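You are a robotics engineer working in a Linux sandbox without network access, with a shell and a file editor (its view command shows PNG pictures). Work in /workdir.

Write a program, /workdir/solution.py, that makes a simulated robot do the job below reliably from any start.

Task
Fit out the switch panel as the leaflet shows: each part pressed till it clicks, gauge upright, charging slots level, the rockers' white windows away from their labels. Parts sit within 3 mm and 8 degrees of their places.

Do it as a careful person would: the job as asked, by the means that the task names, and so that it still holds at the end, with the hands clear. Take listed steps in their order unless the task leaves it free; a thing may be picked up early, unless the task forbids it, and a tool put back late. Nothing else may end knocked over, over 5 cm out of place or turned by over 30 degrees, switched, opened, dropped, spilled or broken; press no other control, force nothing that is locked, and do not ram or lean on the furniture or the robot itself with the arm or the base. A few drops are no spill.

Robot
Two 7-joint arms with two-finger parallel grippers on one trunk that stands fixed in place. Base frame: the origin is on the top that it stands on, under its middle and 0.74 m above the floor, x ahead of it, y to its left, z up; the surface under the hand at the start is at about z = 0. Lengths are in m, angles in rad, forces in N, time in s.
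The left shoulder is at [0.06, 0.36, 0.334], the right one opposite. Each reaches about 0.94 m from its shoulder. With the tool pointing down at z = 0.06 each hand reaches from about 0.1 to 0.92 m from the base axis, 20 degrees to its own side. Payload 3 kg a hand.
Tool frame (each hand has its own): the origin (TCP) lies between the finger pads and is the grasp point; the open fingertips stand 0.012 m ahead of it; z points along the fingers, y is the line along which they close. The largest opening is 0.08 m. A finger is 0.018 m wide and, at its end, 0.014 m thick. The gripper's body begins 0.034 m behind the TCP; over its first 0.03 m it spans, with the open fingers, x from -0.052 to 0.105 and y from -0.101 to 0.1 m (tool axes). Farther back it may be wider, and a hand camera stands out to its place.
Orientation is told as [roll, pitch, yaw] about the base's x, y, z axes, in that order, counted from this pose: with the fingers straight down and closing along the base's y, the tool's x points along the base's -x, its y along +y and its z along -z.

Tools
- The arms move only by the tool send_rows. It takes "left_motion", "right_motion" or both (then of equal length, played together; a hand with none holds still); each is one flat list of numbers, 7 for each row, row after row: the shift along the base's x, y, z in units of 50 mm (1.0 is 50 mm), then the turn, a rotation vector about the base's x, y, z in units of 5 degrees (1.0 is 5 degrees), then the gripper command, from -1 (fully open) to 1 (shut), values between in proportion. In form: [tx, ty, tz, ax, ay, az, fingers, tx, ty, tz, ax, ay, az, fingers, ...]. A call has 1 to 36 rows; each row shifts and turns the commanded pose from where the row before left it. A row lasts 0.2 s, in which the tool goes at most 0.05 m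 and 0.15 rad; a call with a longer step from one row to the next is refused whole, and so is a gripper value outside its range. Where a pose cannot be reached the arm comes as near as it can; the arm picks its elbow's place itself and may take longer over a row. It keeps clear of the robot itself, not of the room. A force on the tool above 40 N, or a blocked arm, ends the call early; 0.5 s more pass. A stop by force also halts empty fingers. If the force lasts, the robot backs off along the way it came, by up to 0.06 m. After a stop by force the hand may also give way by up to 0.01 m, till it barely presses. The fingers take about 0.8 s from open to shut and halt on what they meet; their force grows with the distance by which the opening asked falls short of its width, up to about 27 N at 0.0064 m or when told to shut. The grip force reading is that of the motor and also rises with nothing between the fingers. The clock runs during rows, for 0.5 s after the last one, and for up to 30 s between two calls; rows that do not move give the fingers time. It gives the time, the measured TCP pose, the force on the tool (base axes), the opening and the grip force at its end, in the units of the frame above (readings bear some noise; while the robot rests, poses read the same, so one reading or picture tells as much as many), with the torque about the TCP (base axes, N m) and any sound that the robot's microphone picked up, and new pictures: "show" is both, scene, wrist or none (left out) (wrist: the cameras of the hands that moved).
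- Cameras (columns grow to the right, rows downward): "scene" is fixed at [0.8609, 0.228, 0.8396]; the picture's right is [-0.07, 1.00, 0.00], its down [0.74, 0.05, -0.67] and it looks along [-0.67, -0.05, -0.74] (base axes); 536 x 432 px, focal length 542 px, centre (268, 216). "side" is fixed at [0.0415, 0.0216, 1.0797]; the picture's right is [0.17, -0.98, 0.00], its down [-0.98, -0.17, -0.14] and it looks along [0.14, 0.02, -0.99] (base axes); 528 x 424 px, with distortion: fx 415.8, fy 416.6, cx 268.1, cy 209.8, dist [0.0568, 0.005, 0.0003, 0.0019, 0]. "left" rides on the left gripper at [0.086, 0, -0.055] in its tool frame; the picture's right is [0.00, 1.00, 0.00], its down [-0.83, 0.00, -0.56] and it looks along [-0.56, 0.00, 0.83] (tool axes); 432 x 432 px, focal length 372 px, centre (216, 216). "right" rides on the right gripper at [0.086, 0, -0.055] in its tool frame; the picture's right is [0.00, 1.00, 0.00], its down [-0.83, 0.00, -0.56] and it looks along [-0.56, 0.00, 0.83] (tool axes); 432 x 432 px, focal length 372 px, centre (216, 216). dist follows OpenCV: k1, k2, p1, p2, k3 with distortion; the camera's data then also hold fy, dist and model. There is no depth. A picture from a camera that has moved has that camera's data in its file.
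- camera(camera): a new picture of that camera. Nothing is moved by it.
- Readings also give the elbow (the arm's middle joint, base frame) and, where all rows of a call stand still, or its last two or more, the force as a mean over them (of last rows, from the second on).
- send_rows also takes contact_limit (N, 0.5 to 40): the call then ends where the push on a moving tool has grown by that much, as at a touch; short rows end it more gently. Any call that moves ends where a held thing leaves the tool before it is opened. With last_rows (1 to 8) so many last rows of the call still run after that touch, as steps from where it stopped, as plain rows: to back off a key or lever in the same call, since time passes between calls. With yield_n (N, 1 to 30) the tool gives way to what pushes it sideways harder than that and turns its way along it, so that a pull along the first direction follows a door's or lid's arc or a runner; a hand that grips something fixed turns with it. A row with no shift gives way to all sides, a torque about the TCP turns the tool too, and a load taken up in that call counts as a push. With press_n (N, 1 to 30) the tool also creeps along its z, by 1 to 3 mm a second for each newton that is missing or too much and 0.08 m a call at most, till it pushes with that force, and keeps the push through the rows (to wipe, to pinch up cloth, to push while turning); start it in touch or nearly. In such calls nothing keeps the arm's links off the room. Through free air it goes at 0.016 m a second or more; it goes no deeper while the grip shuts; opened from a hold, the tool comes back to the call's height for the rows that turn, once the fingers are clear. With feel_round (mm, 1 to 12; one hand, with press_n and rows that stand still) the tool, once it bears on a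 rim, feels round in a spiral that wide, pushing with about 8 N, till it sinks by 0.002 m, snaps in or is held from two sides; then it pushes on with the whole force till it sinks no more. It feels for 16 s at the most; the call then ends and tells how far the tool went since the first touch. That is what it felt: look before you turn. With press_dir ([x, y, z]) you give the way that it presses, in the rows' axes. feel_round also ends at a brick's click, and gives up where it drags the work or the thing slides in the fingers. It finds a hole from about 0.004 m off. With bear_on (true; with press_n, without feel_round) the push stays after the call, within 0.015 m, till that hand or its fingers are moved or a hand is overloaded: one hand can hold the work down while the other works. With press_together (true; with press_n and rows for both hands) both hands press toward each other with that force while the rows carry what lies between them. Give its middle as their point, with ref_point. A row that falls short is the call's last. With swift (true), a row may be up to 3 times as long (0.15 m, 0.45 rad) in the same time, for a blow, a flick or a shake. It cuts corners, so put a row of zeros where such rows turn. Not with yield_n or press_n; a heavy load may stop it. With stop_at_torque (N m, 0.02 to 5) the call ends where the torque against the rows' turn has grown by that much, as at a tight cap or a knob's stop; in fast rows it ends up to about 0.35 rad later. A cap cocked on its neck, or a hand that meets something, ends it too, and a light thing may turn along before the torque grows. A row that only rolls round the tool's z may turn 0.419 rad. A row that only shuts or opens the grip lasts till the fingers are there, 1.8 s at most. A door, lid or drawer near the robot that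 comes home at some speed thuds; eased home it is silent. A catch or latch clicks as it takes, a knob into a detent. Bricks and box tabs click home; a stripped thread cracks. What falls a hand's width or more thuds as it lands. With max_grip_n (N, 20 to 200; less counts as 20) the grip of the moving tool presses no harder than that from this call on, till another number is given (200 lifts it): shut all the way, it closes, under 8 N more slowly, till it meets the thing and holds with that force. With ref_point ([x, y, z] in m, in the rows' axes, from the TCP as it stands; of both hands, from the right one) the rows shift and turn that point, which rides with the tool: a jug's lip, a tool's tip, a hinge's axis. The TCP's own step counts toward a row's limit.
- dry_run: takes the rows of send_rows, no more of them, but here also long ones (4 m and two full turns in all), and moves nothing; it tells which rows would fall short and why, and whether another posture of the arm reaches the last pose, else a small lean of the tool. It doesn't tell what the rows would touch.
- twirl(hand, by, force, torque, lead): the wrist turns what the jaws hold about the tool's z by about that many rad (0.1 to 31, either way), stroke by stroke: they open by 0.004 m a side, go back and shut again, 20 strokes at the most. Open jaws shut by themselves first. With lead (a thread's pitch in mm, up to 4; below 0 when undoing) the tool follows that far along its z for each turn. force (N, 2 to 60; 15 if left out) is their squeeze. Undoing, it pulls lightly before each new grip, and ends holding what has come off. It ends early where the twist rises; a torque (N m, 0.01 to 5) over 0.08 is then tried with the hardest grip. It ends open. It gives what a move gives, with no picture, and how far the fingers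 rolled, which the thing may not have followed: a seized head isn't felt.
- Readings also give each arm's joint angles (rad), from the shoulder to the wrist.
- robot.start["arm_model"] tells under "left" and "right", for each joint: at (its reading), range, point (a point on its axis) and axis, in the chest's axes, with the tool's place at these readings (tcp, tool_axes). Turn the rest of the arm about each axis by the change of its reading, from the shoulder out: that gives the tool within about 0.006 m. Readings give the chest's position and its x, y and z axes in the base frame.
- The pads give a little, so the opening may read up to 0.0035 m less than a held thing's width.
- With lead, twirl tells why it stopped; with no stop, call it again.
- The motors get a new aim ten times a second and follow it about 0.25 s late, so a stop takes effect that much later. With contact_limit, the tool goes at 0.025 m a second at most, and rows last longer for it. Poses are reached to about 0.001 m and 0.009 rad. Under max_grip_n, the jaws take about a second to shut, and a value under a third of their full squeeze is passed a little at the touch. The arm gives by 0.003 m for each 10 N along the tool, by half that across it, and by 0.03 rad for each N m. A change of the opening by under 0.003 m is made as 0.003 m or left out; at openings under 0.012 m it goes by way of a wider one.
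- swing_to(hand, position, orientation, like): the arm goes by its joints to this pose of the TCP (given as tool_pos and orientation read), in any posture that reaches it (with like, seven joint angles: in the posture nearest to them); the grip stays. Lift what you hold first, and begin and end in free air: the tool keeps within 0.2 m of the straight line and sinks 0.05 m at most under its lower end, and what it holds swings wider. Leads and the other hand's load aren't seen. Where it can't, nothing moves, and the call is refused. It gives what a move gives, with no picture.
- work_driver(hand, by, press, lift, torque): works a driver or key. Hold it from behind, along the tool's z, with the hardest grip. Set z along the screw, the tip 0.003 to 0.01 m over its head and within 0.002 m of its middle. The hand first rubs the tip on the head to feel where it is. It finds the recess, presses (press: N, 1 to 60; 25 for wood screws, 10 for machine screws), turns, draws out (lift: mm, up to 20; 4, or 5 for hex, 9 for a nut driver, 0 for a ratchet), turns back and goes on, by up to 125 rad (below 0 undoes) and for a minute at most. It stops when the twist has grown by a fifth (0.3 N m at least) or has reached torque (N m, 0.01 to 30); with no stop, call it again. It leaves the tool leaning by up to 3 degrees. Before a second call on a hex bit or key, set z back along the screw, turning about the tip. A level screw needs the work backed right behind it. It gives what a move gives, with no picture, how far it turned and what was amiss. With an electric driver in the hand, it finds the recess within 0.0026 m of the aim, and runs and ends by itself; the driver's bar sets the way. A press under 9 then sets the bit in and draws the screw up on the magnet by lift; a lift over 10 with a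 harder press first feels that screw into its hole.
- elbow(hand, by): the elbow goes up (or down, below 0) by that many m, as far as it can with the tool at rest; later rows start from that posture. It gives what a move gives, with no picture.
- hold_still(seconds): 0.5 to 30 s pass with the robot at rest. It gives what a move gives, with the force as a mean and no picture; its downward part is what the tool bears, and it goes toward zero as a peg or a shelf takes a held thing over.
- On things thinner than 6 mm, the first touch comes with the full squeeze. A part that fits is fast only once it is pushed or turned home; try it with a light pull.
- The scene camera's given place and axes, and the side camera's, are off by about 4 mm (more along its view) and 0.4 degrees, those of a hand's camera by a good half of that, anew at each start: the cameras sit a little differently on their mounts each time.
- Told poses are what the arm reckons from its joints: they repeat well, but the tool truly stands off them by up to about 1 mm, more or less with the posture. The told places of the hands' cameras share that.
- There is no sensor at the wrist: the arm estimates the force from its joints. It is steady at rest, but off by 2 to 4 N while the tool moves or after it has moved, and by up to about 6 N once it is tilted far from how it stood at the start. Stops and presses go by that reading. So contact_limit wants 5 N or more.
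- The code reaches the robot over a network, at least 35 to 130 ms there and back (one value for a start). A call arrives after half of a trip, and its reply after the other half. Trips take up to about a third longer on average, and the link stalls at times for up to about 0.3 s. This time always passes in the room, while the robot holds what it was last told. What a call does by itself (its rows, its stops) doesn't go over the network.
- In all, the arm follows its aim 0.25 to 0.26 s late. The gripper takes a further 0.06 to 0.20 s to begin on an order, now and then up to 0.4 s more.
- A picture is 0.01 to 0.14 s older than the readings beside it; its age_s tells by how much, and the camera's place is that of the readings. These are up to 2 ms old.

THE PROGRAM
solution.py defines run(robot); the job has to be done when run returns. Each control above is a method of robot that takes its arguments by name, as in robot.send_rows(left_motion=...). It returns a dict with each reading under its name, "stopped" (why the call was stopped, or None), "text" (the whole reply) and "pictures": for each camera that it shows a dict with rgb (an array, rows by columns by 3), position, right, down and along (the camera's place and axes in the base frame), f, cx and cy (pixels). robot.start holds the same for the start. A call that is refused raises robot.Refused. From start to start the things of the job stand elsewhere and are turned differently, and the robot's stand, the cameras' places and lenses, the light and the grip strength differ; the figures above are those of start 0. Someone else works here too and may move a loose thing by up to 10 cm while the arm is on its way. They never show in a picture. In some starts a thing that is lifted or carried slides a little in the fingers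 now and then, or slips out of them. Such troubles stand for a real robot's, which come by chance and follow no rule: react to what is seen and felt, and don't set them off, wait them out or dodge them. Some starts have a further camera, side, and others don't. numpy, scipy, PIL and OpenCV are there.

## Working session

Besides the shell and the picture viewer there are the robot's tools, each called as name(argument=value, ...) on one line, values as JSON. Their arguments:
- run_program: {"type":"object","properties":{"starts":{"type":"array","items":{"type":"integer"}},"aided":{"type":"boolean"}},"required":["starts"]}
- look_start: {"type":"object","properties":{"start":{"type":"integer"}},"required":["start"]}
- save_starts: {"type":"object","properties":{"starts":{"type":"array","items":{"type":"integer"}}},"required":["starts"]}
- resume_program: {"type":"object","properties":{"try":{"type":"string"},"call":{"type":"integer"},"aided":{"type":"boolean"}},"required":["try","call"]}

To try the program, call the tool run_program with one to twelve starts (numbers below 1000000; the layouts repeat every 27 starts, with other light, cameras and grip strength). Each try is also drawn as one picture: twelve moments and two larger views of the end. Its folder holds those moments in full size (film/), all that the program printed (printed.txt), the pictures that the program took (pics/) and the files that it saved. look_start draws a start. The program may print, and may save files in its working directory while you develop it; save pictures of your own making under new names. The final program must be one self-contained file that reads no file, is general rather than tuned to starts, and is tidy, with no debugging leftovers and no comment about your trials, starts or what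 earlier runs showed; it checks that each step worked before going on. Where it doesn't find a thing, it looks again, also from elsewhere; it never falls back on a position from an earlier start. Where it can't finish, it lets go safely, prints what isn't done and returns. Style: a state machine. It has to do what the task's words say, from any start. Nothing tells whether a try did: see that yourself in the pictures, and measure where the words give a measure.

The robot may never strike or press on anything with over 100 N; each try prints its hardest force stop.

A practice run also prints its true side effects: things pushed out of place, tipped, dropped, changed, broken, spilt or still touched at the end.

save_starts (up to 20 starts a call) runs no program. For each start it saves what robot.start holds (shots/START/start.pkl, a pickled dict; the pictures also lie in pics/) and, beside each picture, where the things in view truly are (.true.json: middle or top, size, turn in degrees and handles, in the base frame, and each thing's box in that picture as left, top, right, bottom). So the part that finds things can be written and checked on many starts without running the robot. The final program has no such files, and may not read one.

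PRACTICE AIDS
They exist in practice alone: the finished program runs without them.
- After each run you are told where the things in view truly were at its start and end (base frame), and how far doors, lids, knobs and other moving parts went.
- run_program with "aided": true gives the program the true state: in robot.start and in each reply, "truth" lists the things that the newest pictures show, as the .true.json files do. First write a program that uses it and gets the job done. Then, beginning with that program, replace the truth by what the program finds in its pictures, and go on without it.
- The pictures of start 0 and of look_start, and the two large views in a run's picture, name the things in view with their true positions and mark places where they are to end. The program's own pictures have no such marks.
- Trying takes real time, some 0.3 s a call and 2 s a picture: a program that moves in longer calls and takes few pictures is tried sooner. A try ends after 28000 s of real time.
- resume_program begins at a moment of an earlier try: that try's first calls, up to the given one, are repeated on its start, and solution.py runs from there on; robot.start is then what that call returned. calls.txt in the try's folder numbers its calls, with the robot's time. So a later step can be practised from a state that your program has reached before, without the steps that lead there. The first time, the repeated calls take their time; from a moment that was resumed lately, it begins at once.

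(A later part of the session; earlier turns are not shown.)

View /workdir/v/scene0.png

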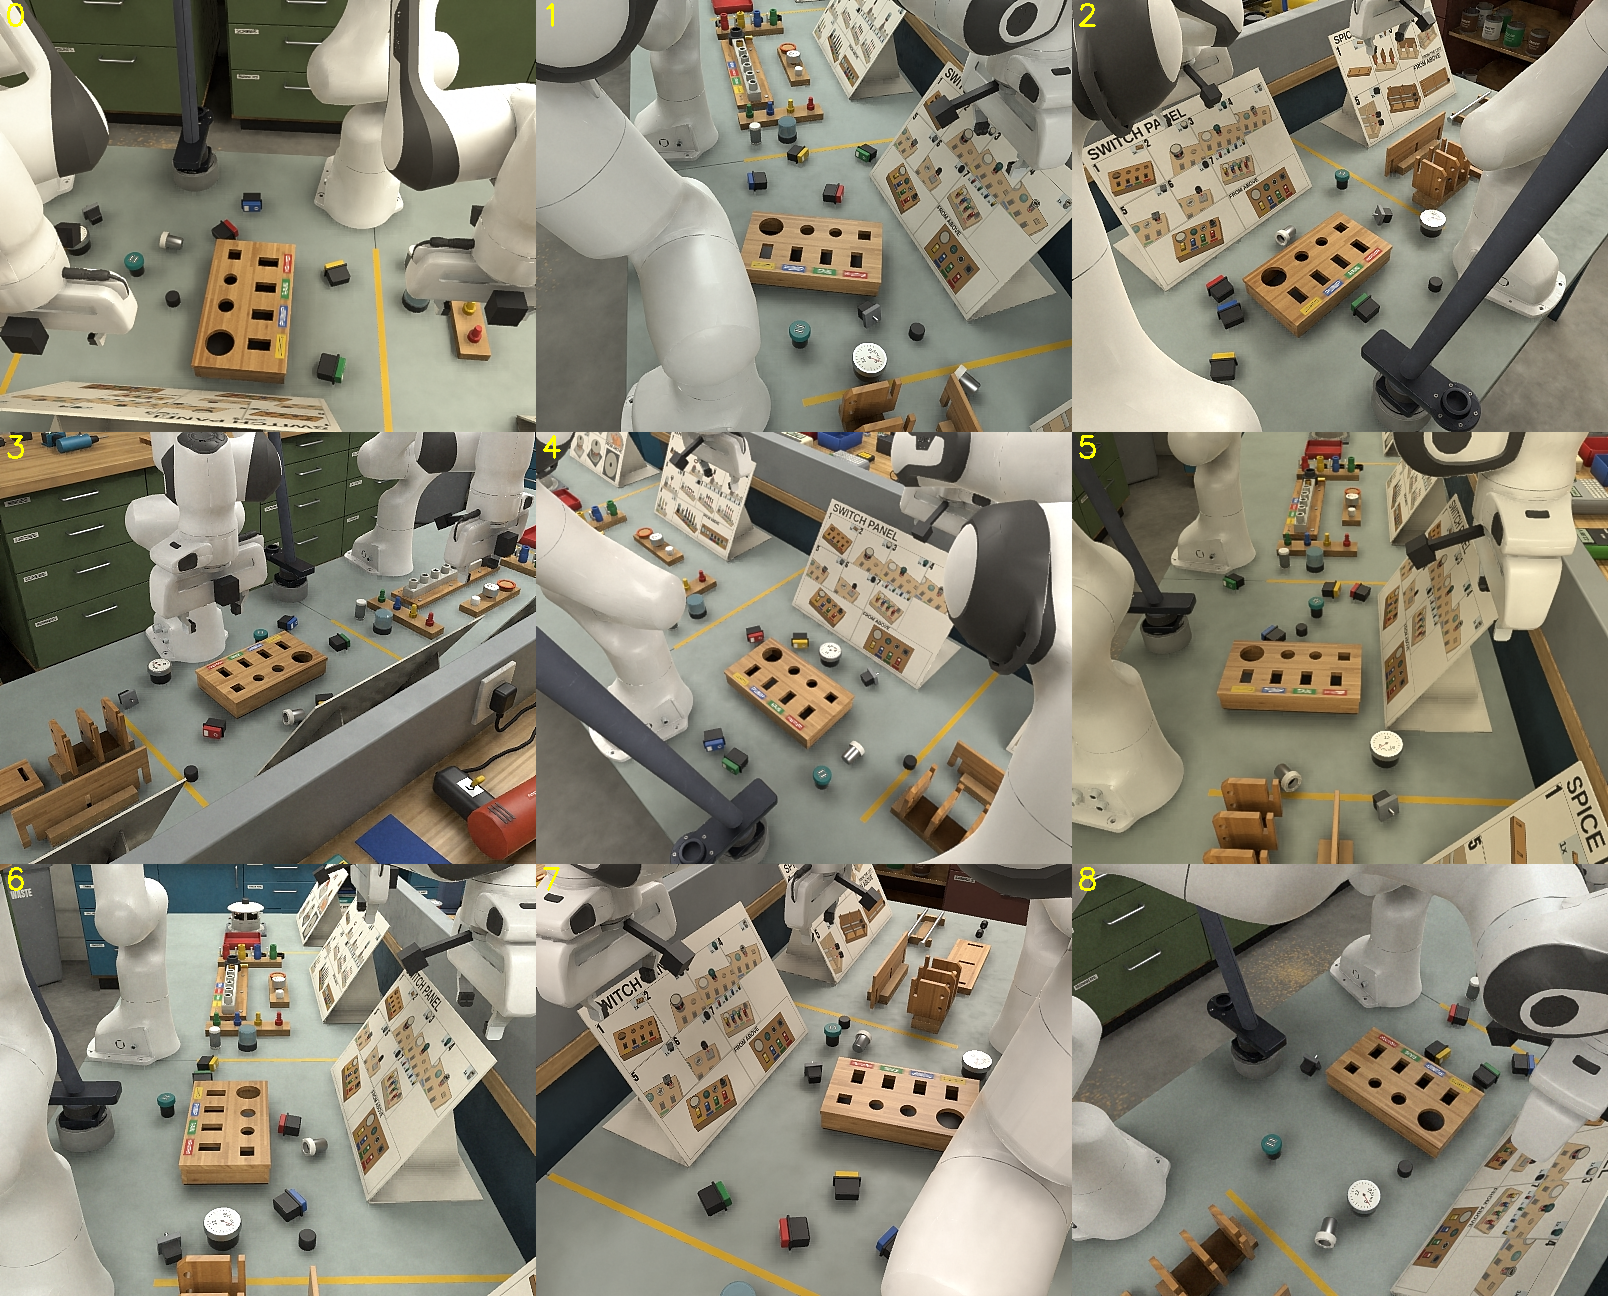

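View /workdir/v/scene2.png

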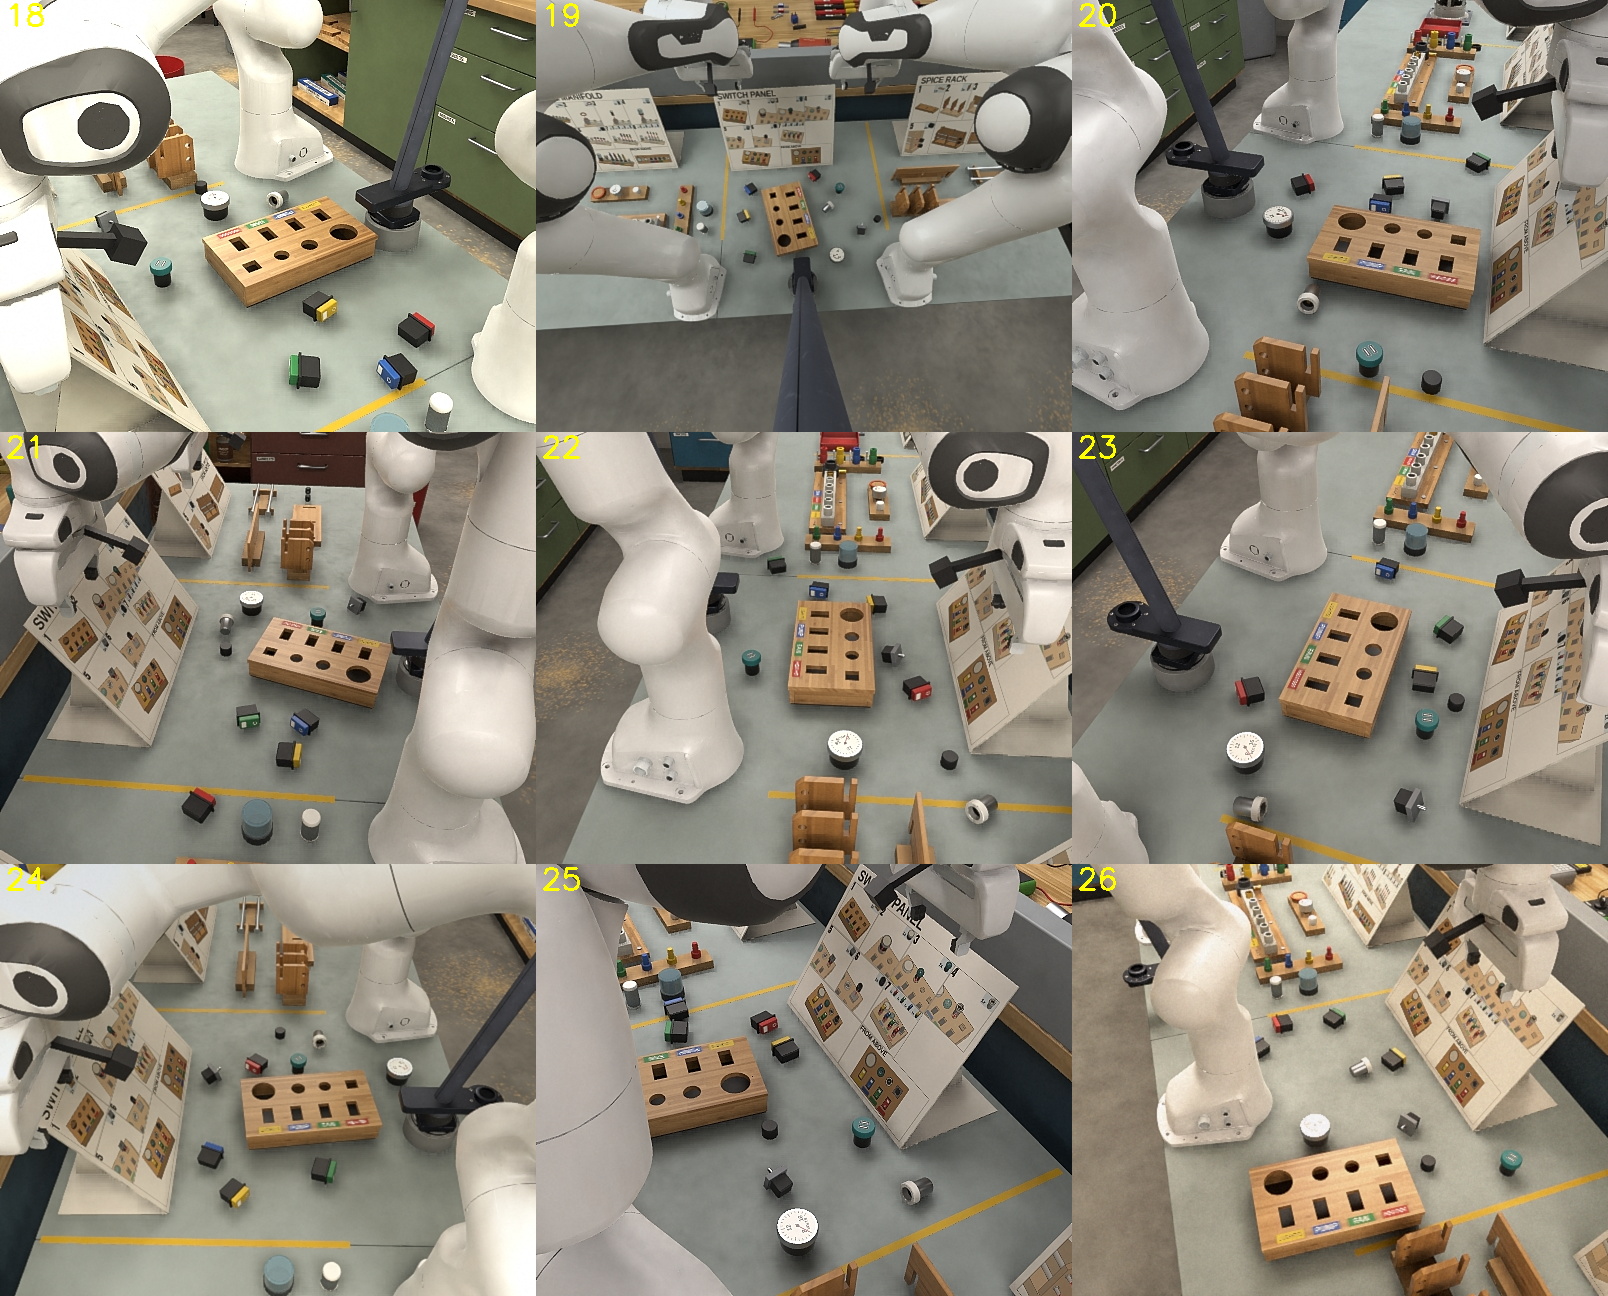

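```bash
cd /workdir; cat > devlib.py <<'E'
import numpy as np, pickle, os
from scipy.spatial.transform import Rotation as Rot
R0=np.diag([-1.,1.,-1.])
def ori2R(o): return Rot.from_euler('xyz',o).as_matrix()@R0
def R2ori(R): return Rot.from_matrix(R@R0.T).as_euler('xyz')
def rot(ax,deg): return Rot.from_euler(ax,deg,degrees=True).as_matrix()
CAMP=np.array([0.086,0,-0.055]); CAMR=np.array([[0,1,0],[-0.826,0,-0.563],[-0.563,0,0.826]]).T
class Dev:
    def __init__(s,robot):
        s.r=robot; s.st=dict(robot.start); s.g={'left':-1,'right':-1}; s.n=0
    def up(s,o):
        s.st.update(o); s.last=o
        if o.get('stopped'): print('STOP',o['stopped'])
        return o
    def pose(s,h): return np.array(s.st[h+'_tool_pos']),ori2R(s.st[h+'_orientation'])
    def rows(s,h,p,R,g=None,v=0.045,w=0.14):
        p0,Ra=s.pose(h)
        if R is None:R=Ra
        if g is not None: s.g[h]=g
        d=np.array(p)-p0; rv=Rot.from_matrix(R@Ra.T).as_rotvec()
        n=int(max(1,np.ceil(np.linalg.norm(d)/v),np.ceil(np.linalg.norm(rv)/w)))
        return (list(d/n/0.05)+list(np.degrees(rv)/n/5)+[s.g[h]])*n
    def go(s,h,p,R=None,g=None,v=0.045,w=0.14,**k):
        rows=s.rows(h,p,R,g,v,w)
        for i in range(0,len(rows),36*7):
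            o=s.up(s.r.send_rows(**{h+'_motion':[float(x) for x in rows[i:i+252]]},**k))
            if o.get('stopped'): break
        return o
    def swing(s,h,p,R,like=None):
        k={} if like is None else {'like':[float(x) for x in like]}
        return s.up(s.r.swing_to(hand=h,position=[float(x) for x in p],orientation=[float(x) for x in R2ori(R)],**k))
    def pic(s,c,name=None):
        o=s.r.camera(camera=c); s.n+=1
        pickle.dump({'o':o,'st':{k:v for k,v in s.st.items() if k!='pictures'}},open(f'{name or s.n}.pkl','wb'))
        return o
def toolpose_for_cam(pos,target,downhint):
    a=np.array(target,float)-pos; a/=np.linalg.norm(a)
    d=np.array(downhint,float); d-=a*(d@a); d/=np.linalg.norm(d)
    Rc=np.column_stack([np.cross(d,a),d,a]); R=Rc@CAMR.T
    u,_,vt=np.linalg.svd(R); R=u@vt
    return np.array(pos)-R@CAMP,R
E
cat > solution.py <<'E'
import sys,os,time
sys.path.insert(0,'/workdir')
from devlib import *
def run(robot):
    print(os.getcwd(), [m for m in dir(robot) if not m.startswith('_')])
    d=Dev(robot)
    print(robot.start.get('truth'))
    t=time.time()
    d.go('left',[0.45,0.55,0.35])
    # leaflet
    for i,(y,x,z) in enumerate([(0.08,0.33,0.36),(0.18,0.46,0.33),(-0.02,0.46,0.33),(0.18,0.39,0.20),(-0.02,0.39,0.20)]):
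        p,R=toolpose_for_cam(np.array([x,y,z]),[x+0.8,y,z-0.6],[1,0,1])
        o=d.go('right',p,R); print(o['text'])
        o=d.pic('right',f'leaf{i}'); 
    print(o['text'],o.keys(),time.time()-t)
E
```

```text
(no output)
```

run_program(starts=[0], aided=true)

```text
start 0: the program ran to its end; ended at 12 s after 11 calls; force stops 0; side effects: none; picture: runs/003_start0/film.png
truly, at the start (base frame, m): switch panel middle [0.352, 0.154, 0.026], turned 179.0 degrees; battery gauge middle [0.222, -0.199, 0.02], turned -66.0 degrees; charging outlet middle [0.272, -0.069, 0.021], turned -17.0 degrees; power outlet middle [0.205, -0.013, 0.015], turned 84.0 degrees; dimmer unit middle [0.143, -0.192, 0.016], turned 42.0 degrees; dimmer knob middle [0.334, 0.014, 0.01], turned 48.0 degrees; yellow rocker switch middle [0.255, 0.312, 0.012], turned 22.0 degrees; blue rocker switch middle [0.083, 0.134, 0.012], turned -175.0 degrees; green rocker switch middle [0.449, 0.301, 0.012], turned -103.0 degrees; red rocker switch middle [0.171, 0.088, 0.012], turned -46.0 degrees; leaflet middle [0.597, 0.08, 0.133], turned -90.0 degrees; red hose tail middle [0.381, 0.54, 0.031], turned -90.0 degrees; yellow hose tail middle [0.327, 0.54, 0.031], turned -90.0 degrees; strainer bowl middle [0.3, 0.455, 0.028], turned -90.0 degrees; hose tail holder middle [0.3, 0.54, 0.01], turned -90.0 degrees; blue hose tail middle [0.273, 0.54, 0.031], turned -90.0 degrees
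truly, at the end (base frame, m): switch panel middle [0.352, 0.154, 0.026], turned 179.0 degrees; battery gauge middle [0.222, -0.199, 0.02], turned -66.0 degrees; charging outlet middle [0.272, -0.069, 0.021], turned -17.0 degrees; power outlet middle [0.205, -0.013, 0.015], turned 84.0 degrees; dimmer unit middle [0.143, -0.192, 0.016], turned 42.0 degrees; dimmer knob middle [0.334, 0.014, 0.01], turned 48.0 degrees; yellow rocker switch middle [0.255, 0.312, 0.012], turned 22.0 degrees; blue rocker switch middle [0.083, 0.134, 0.012], turned -175.0 degrees; green rocker switch middle [0.449, 0.301, 0.012], turned -103.0 degrees; red rocker switch middle [0.171, 0.088, 0.012], turned -46.0 degrees; leaflet middle [0.597, 0.08, 0.133], turned -90.0 degrees; red hose tail middle [0.381, 0.54, 0.031], turned -90.0 degrees; yellow hose tail middle [0.327, 0.54, 0.031], turned -90.0 degrees; rack upright middle [0.267, -0.278, 0.058], turned -90.0 degrees; blue hose tail middle [0.273, 0.54, 0.031], turned -90.0 degrees; strainer bowl middle [0.3, 0.455, 0.028], turned -90.0 degrees
 [[1.0, 0.0, 0.0], [0.0, 1.0, 0.0], [0.0, 0.0, 1.0]]
clock: 8.5
left_tool_pos: [0.4495, 0.55, 0.3498]
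left_orientation: [0.002, -0.001, 0.0]
left_contact_force: [-1.2, 0.0, 0.8]
left_moment: [-0.15, -0.31, 0.12]
left_width: 0.08
left_finger_force: 0.0
left_joint angles: [-0.358, -0.361, -0.089, 2.405, -0.037, 1.096, -0.424]
left_elbow: [0.0251, 0.3549, 0.659]
right_tool_pos: [0.5587, -0.0196, 0.3051]
right_orientation: [0.003, -0.328, -0.002]
right_contact_force: [0.3, 0.5, -1.3]
right_moment: [0.03, -0.02, -0.07]
right_width: 0.08
right_finger_force: 0.1
right_joint angles: [0.478, 0.082, 0.155, 2.122, -0.319, 0.695, 0.853]
right_elbow: [0.149, -0.3001, 0.6419]
right joints allow a turn about the tool's z of: [1.222, -4.538]
chest position: [0.0003, 0.0001, 0.3342]
chest axes: [[1.0, 0.0, 0.0], [0.0, 1.0, 0.0], [0.0, 0.0, 1.0]]
clock: 10.3
left_tool_pos: [0.4496, 0.5499, 0.3498]
left_orientation: [0.002, -0.001, 0.0]
left_contact_force: [-0.4, 0.1, 0.4]
left_moment: [-0.13, -0.27, 0.18]
left_width: 0.08
left_finger_force: 0.0
left_joint angles: [-0.358, -0.361, -0.089, 2.405, -0.037, 1.096, -0.424]
left_elbow: [0.0251, 0.3549, 0.659]
right_tool_pos: [0.4898, 0.18, 0.1749]
right_orientation: [0.0, -0.328, -0.002]
right_contact_force: [0.1, -0.5, -1.4]
right_moment: [-0.01, 0.0, -0.07]
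right_width: 0.08
right_finger_force: 0.1
right_joint angles: [0.771, 0.541, 0.183, 1.782, -0.569, 0.702, 1.339]
right_elbow: [0.2159, -0.1871, 0.5631]
right joints allow a turn about the tool's z of: [1.571, -5.236]
chest position: [0.0003, 0.0001, 0.3342]
chest axes: [[1.0, 0.0, 0.0], [0.0, 1.0, 0.0], [0.0, 0.0, 1.0]]
clock: 12.0
left_tool_pos: [0.4496, 0.5499, 0.3497]
left_orientation: [0.0, 0.0, 0.0]
left_contact_force: [-0.9, 0.9, 0.2]
left_moment: [-0.17, -0.3, 0.19]
left_width: 0.08
left_finger_force: 0.0
left_joint angles: [-0.358, -0.361, -0.089, 2.405, -0.035, 1.096, -0.424]
left_elbow: [0.0251, 0.3549, 0.659]
right_tool_pos: [0.4886, -0.0196, 0.1759]
right_orientation: [-0.002, -0.334, 0.0]
right_contact_force: [-0.4, 0.9, -1.3]
right_moment: [0.03, 0.03, -0.2]
right_width: 0.08
right_finger_force: 0.0
right_joint angles: [0.562, 0.171, 0.105, 2.372, -0.602, 0.398, 1.197]
right_elbow: [0.169, -0.281, 0.6308]
right joints allow a turn about the tool's z of: [0.873, -5.236]
chest position: [0.0003, 0.0001, 0.3342]
chest axes: [[1.0, -0.0001, 0.0], [0.0001, 1.0, 0.0], [0.0, 0.0, 1.0]]
taken dict_keys(['stopped', 'text', 'taken', 'truth', 'pictures']) 9.51601243019104
```

```bash
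cd /workdir; ls -R runs | head -50; head -c 1500 runs/003_start0/printed.txt; cat runs/003_start0/calls.txt | cut -c1-200; ls
```

```text
runs:
003_start0

runs/003_start0:
calls.txt
film
film.png
leaf0.pkl
leaf1.pkl
leaf2.pkl
leaf3.pkl
leaf4.pkl
pics
printed.txt
solution.py

runs/003_start0/film:
00_0s.png
01_0s.png
02_6s.png
03_6s.png
04_6s.png
05_6s.png
06_12s.png
07_12s.png
08_12s.png
09_12s.png
10_12s.png
11_12s.png

runs/003_start0/pics:
000_left.json
000_left.png
000_right.json
000_right.png
000_scene.json
000_scene.png
000_side.json
000_side.png
003_right.json
003_right.png
006_right.json
006_right.png
008_right.json
008_right.png
010_right.json
010_right.png
013_right.json
013_right.png
/workdir/runs/003_start0 ['Refused', 'start']
[{'name': 'switch panel', 'centre': [0.352, 0.154, 0.026], 'size': [0.26, 0.15, 0.051], 'yaw': 179.0, 'tilt': 0, 'foot_top_z': [0.0, 0.051]}, {'name': 'battery gauge', 'centre': [0.222, -0.199, 0.02], 'size': [0.056, 0.056, 0.039], 'yaw': -66.0, 'tilt': 0, 'foot_top_z': [0.0, 0.039]}, {'name': 'charging outlet', 'centre': [0.272, -0.069, 0.021], 'size': [0.036, 0.036, 0.041], 'yaw': -17.0, 'tilt': 0, 'foot_top_z': [0.0, 0.041]}, {'name': 'power outlet', 'centre': [0.205, -0.013, 0.015], 'size': [0.033, 0.033, 0.041], 'yaw': 84.0, 'tilt': 82, 'foot_top_z': [-0.004, 0.034]}, {'name': 'dimmer unit', 'centre': [0.143, -0.192, 0.016], 'size': [0.034, 0.034, 0.044], 'yaw': 42.0, 'tilt': 76, 'foot_top_z': [-0.005, 0.038]}, {'name': 'dimmer knob', 'centre': [0.334, 0.014, 0.01], 'size': [0.026, 0.026, 0.02], 'yaw': 48.0, 'tilt': 0, 'foot_top_z': [0.0, 0.02]}, {'name': 'yellow rocker switch', 'centre': [0.255, 0.312, 0.012], 'size': [0.026, 0.044, 0.041], 'yaw': 22.0, 'tilt': 84, 'foot_top_z': [-0.003, 0.027]}, {'name': 'blue rocker switch',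 'centre': [0.083, 0.134, 0.012], 'size': [0.026, 0.044, 0.041], 'yaw': -175.0, 'tilt': 84, 'foot_top_z': [-0.003, 0.027]}, {'name': 'green rocker switch', 'centre': [0.449, 0.301, 0.012], 'size': [0.026, 0.044, 0.041], 'yaw': -103.0, 'tilt': 84, 'foot_top_z': [-0.003, 0.027]}, {'name': 'red rocker switch', 'centre': [0.171, 0.088, 0.012], 'size': [0.026, 0.044, 0.041], 'yaw': -46.0, 'tilt': 84, 'foot_t1 1.3 s send_rows
2 3.6 s send_rows
3 3.7 s camera
4 5.9 s send_rows
5 5.9 s camera
6 8.5 s send_rows
7 8.5 s camera
8 10.3 s send_rows
9 10.4 s camera
10 12.0 s send_rows
11 12.1 s camera
__pycache__
devlib.py
pics
runs
shots
solution.py
start0
truthtab.py
v
```

```bash
cd /workdir; cat > mont.py <<'E'
import sys,cv2,numpy as np
out,sc,cols=sys.argv[1],float(sys.argv[2]),int(sys.argv[3]); fs=sys.argv[4:]
ims=[]
for f in fs:
    r=f.endswith(':r'); f=f[:-2] if r else f
    if f.endswith('.pkl'):
        import pickle; o=pickle.load(open(f,'rb')); im=list(o['o']['pictures'].values())[0]['rgb'][:,:,::-1].copy()
    else: im=cv2.imread(f)
    if r: im=im[::-1,::-1].copy()
    im=cv2.resize(im,None,fx=sc,fy=sc,interpolation=cv2.INTER_CUBIC); cv2.putText(im,f.split('/')[-1][:-4],(4,14),0,0.5,(0,255,255),1); ims.append(im)
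H=max(i.shape[0] for i in ims); W=max(i.shape[1] for i in ims)
ims=[cv2.copyMakeBorder(i,0,H-i.shape[0],0,W-i.shape[1],0) for i in ims]
while len(ims)%cols: ims.append(np.zeros_like(ims[0]))
cv2.imwrite(out,np.vstack([np.hstack(ims[i:i+cols]) for i in range(0,len(ims),cols)]))
E
R=runs/003_start0; python3 mont.py v/a.png 1.8 2 $R/leaf1.pkl:r $R/leaf2.pkl:r $R/leaf3.pkl:r $R/leaf4.pkl:r
```

```text
(no output)
```

View /workdir/v/a.png

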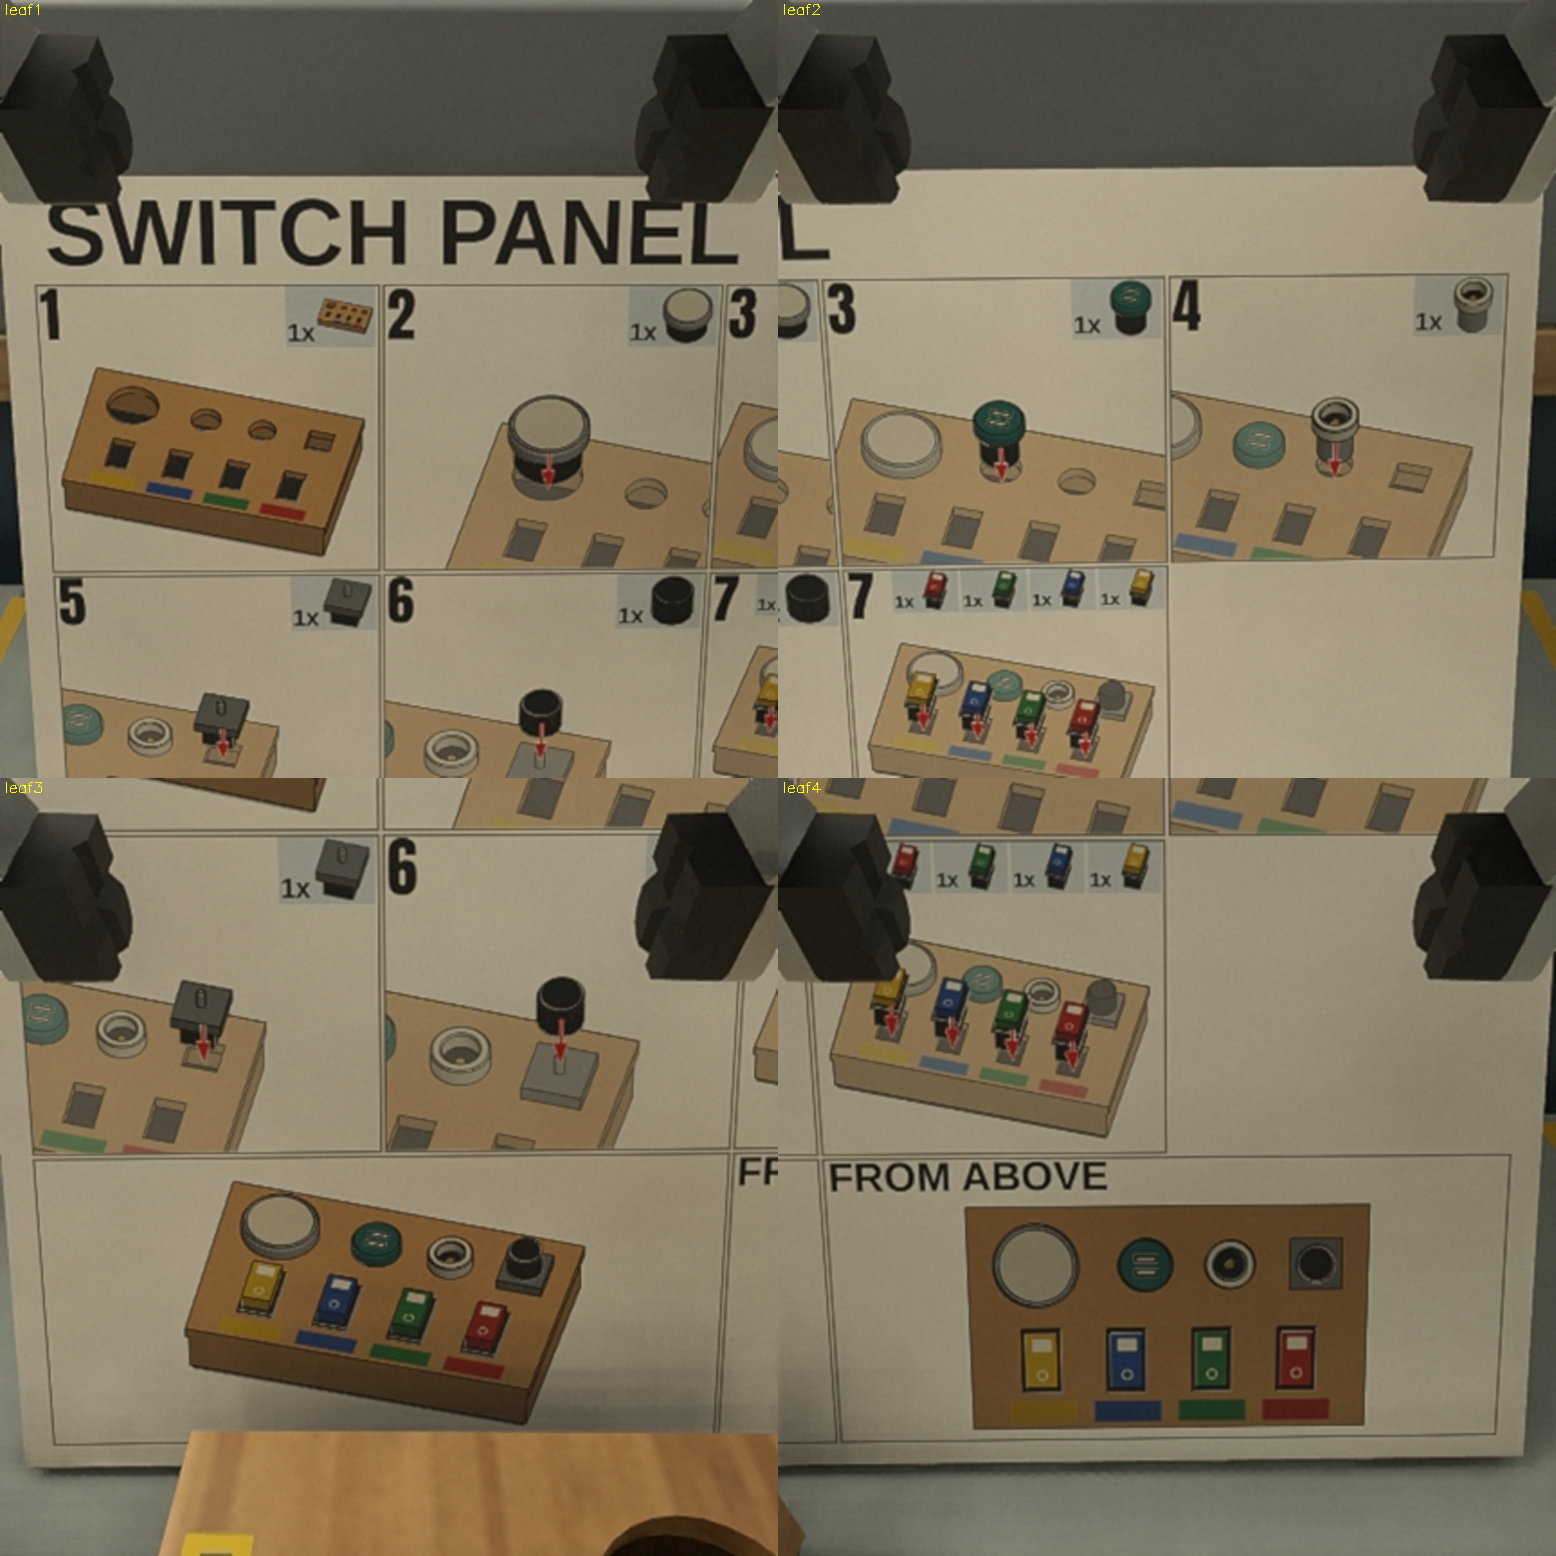

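```bash
cd /workdir; cat > solution.py <<'E'
import sys,os,time
sys.path.insert(0,'/workdir')
from devlib import *
def run(robot):
    d=Dev(robot)
    T={t['name']:t for t in robot.start['truth']}
    d.go('left',[0.45,0.55,0.35])
    # leaflet close
    for i,(y,x,z) in enumerate([(-0.02,0.44,0.13),(0.17,0.44,0.14)]):
        p,R=toolpose_for_cam(np.array([x,y,z]),[x+0.8,y,z-0.8],[1,0,1])
        d.go('right',p+[-0.05,0,0.08],R)
        o=d.go('right',p,R)
        o=d.pic('right',f'leaf{i}'); 
        d.go('right',p+[-0.05,0,0.08],R)
    def view(h,name,c,yaws,dist=0.16,el=56):
        for yaw in yaws:
            a=np.array([np.cos(np.radians(yaw))*np.cos(np.radians(el)),np.sin(np.radians(yaw))*np.cos(np.radians(el)),-np.sin(np.radians(el))])
            p,R=toolpose_for_cam(np.array(c)-a*dist,c,[a[0],a[1],0])
            o=d.go(h,p,R)
            print(name,yaw,np.round(p,3),np.round(d.pose(h)[0]-p,4),o[h+'_joint angles'])
            d.pic(h,f'{name}_{yaw}_{el}')
    d.go('right',[0.35,0,0.25],R0)
    for n in ['dimmer knob','charging outlet','power outlet','battery gauge','dimmer unit']:
        d.go('right',list(T[n]['centre'][:2])+[0.2],R0)
        view('right',n.replace(' ','_'),T[n]['centre'],[0,80,160] if n!='dimmer unit' else [60,130],dist=0.17)
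        view('right',n.replace(' ','_'),T[n]['centre'],[80],dist=0.15,el=85)
    d.go('right',[0.35,0,0.25],R0)
    view('right','panel',[0.352,0.154,0.051],[0,90],dist=0.27,el=85)
    view('right','panel',[0.29,0.154,0.051],[0,90],dist=0.17,el=56)
    view('right','panel',[0.41,0.154,0.051],[0,90],dist=0.17,el=56)
    d.go('right',[0.35,-0.3,0.3],R0)
    n='yellow rocker switch'
    d.go('left',list(T[n]['centre'][:2])+[0.2],R0)
    view('left','yel',T[n]['centre'],[0,-60,-120,60],dist=0.15)
    view('left','yel',T[n]['centre'],[0],dist=0.15,el=85)
E
```

```text
(no output)
```

run_program(starts=[0], aided=true)

```text
start 0: the program ran to its end; ended at 93 s after 78 calls; force stops 0; side effects: none; picture: runs/004_start0/film.png
truly, at the start (base frame, m): switch panel middle [0.352, 0.154, 0.026], turned 179.0 degrees; battery gauge middle [0.222, -0.199, 0.02], turned -66.0 degrees; charging outlet middle [0.272, -0.069, 0.021], turned -17.0 degrees; power outlet middle [0.205, -0.013, 0.015], turned 84.0 degrees; dimmer unit middle [0.143, -0.192, 0.016], turned 42.0 degrees; dimmer knob middle [0.334, 0.014, 0.01], turned 48.0 degrees; yellow rocker switch middle [0.255, 0.312, 0.012], turned 22.0 degrees; blue rocker switch middle [0.083, 0.134, 0.012], turned -175.0 degrees; green rocker switch middle [0.449, 0.301, 0.012], turned -103.0 degrees; red rocker switch middle [0.171, 0.088, 0.012], turned -46.0 degrees; leaflet middle [0.597, 0.08, 0.133], turned -90.0 degrees; red hose tail middle [0.381, 0.54, 0.031], turned -90.0 degrees; yellow hose tail middle [0.327, 0.54, 0.031], turned -90.0 degrees; strainer bowl middle [0.3, 0.455, 0.028], turned -90.0 degrees; hose tail holder middle [0.3, 0.54, 0.01], turned -90.0 degrees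; blue hose tail middle [0.273, 0.54, 0.031], turned -90.0 degrees
truly, at the end (base frame, m): switch panel middle [0.352, 0.154, 0.026], turned 179.0 degrees; battery gauge middle [0.222, -0.199, 0.02], turned -66.0 degrees; charging outlet middle [0.261, -0.124, 0.021], turned -15.0 degrees; power outlet middle [0.205, -0.013, 0.015], turned 84.0 degrees; dimmer unit middle [0.143, -0.192, 0.016], turned 42.0 degrees; dimmer knob middle [0.334, 0.014, 0.01], turned 48.0 degrees; yellow rocker switch middle [0.255, 0.312, 0.012], turned 22.0 degrees; blue rocker switch middle [0.083, 0.134, 0.012], turned -175.0 degrees; green rocker switch middle [0.449, 0.301, 0.012], turned -103.0 degrees; red rocker switch middle [0.171, 0.088, 0.012], turned -46.0 degrees; strainer bowl middle [0.3, 0.455, 0.028], turned -90.0 degrees; strainer screen middle [0.22, 0.455, 0.026], turned -90.0 degrees; rack upright middle [0.267, -0.278, 0.058], turned -90.0 degrees; rack upright middle [0.267, -0.33, 0.058], turned -90.0 degrees; blue hose tail middle [0.273, 0.54, 0.031], turned -90.0 degrees; yellow hose tail middle [0.327, 0.54, 0.031], turned -90.0 degrees
8 ] [0.0003 0.0004 0.0009] [0.841, 0.293, 0.194, 2.4, -0.279, 0.96, -0.126]
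power_outlet 0 [ 0.196 -0.013  0.101] [-0.0004  0.0004  0.0004] [0.799, 0.021, 0.394, 2.808, -0.026, 0.316, 1.215]
power_outlet 80 [ 0.203 -0.022  0.101] [ 0.     -0.0004  0.0006] [0.747, 0.007, 0.419, 2.827, -0.002, 0.311, -0.229]
power_outlet 160 [ 0.214 -0.016  0.101] [-0.0005 -0.0009 -0.0003] [0.691, 0.033, 0.445, 2.803, -0.082, 0.309, -1.578]
power_outlet 80 [0.211 0.022 0.074] [-0.0005  0.0002  0.    ] [0.949, 0.365, 0.265, 2.316, -0.209, 0.995, -0.01]
battery_gauge 0 [ 0.213 -0.199  0.106] [0.0099 0.0145 0.0843] [-0.162, -1.719, 1.292, 3.035, 1.279, 1.768, -0.147]
battery_gauge 80 [ 0.22  -0.208  0.106] [0.0034 0.0238 0.0813] [-0.175, -1.723, 1.307, 3.032, 1.292, 1.775, -0.222]
battery_gauge 160 [ 0.231 -0.202  0.106] [-0.0051  0.018   0.073 ] [-0.175, -1.723, 1.351, 3.03, 1.328, 1.77, -0.499]
battery_gauge 80 [ 0.228 -0.164  0.079] [-0.0004 -0.0033  0.018 ] [-0.335, -1.319, 1.681, 2.798, 1.173, 1.438, -1.105]
dimmer_unit 60 [ 0.138 -0.2    0.102] [0.0392 0.0193 0.0573] [-0.009, -1.719, 1.421, 3.032, 1.299, 1.859, -0.417]
dimmer_unit 130 [ 0.149 -0.199  0.102] [0.0283 0.0187 0.0555] [0.003, -1.723, 1.433, 3.035, 1.309, 1.854, -0.482]
dimmer_unit 80 [ 0.149 -0.157  0.075] [ 0.0039 -0.0027  0.0108] [-0.054, -1.339, 1.709, 2.845, 1.218, 1.546, -0.965]
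panel 0 [0.377 0.154 0.23 ] [-0.0006 -0.0006 -0.0007] [-1.349, -0.897, 1.906, 1.62, 1.07, 1.756, 0.382]
panel 90 [0.352 0.179 0.23 ] [0.001  0.0006 0.0008] [-1.237, -0.96, 2.002, 1.421, 0.501, 1.66, -0.827]
panel 0 [0.281 0.154 0.137] [-0.0002 -0.0005  0.0011] [-0.838, -0.799, 1.948, 2.119, 0.974, 0.944, 0.541]
panel 90 [0.29  0.145 0.137] [ 0.0001  0.0011 -0.0005] [-1.007, -0.593, 2.138, 2.15, 0.723, 0.796, -0.913]
panel 0 [0.401 0.154 0.137] [ 0.     -0.0003 -0.0006] [-1.162, -0.915, 2.004, 1.894, 0.988, 1.04, 0.403]
panel 90 [0.41  0.145 0.137] [ 0.0001 -0.0001  0.0008] [-1.314, -0.724, 2.199, 1.927, 0.75, 0.894, -1.077]
yel 0 [0.257 0.312 0.081] [0.0377 0.0494 0.1502] [0.923, -1.611, -1.054, 3.032, -1.061, 1.663, 0.827]
yel -60 [0.256 0.31  0.081] [0.0387 0.051  0.1502] [0.923, -1.611, -1.054, 3.032, -1.061, 1.663, 0.827]
yel -120 [0.254 0.31  0.081] [0.0405 0.051  0.1502] [0.923, -1.611, -1.054, 3.032, -1.061, 1.663, 0.827]
yel 60 [0.256 0.314 0.081] [0.0387 0.0478 0.1494] [0.935, -1.637, -1.068, 3.032, -1.079, 1.688, 0.848]
yel 0 [0.29  0.312 0.071] [0.0041 0.0431 0.1379] [0.949, -1.511, -1.131, 3.023, -1.077, 1.607, 0.853]
```

```bash
cd /workdir; cat > crop.py <<'E'
import sys,cv2,numpy as np,pickle
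# crop.py out size scale cols files...   (crop about centre or file@x,y ; gamma brightened)
out,sz,sc,cols=sys.argv[1],int(sys.argv[2]),float(sys.argv[3]),int(sys.argv[4]); ims=[]
for f in sys.argv[5:]:
    c=(216,216)
    if '@' in f: f,c=f.split('@'); c=tuple(map(int,c.split(',')))
    if f.endswith('.pkl'): im=list(pickle.load(open(f,'rb'))['o']['pictures'].values())[0]['rgb'][:,:,::-1].copy()
    else: im=cv2.imread(f)
    im=cv2.getRectSubPix(im,(sz,sz),c); im=(255*(im/255.)**0.7).astype(np.uint8)
    im=cv2.resize(im,None,fx=sc,fy=sc,interpolation=cv2.INTER_CUBIC); cv2.putText(im,f.split('/')[-1][:-4],(4,14),0,0.5,(0,255,255),1); ims.append(im)
while len(ims)%cols: ims.append(np.zeros_like(ims[0]))
cv2.imwrite(out,np.vstack([np.hstack(ims[i:i+cols]) for i in range(0,len(ims),cols)]))
E
R=runs/004_start0; python3 crop.py v/a.png 150 2.6 4 $R/dimmer_knob*.pkl $R/charging*.pkl $R/power*.pkl; python3 mont.py v/b.png 1.2 3 $R/leaf0.pkl:r $R/panel*_85.pkl  $R/battery_gauge_80_85.pkl $R/dimmer_unit_80_85.pkl $R/panel_0_56.pkl
```

```text
(no output)
```

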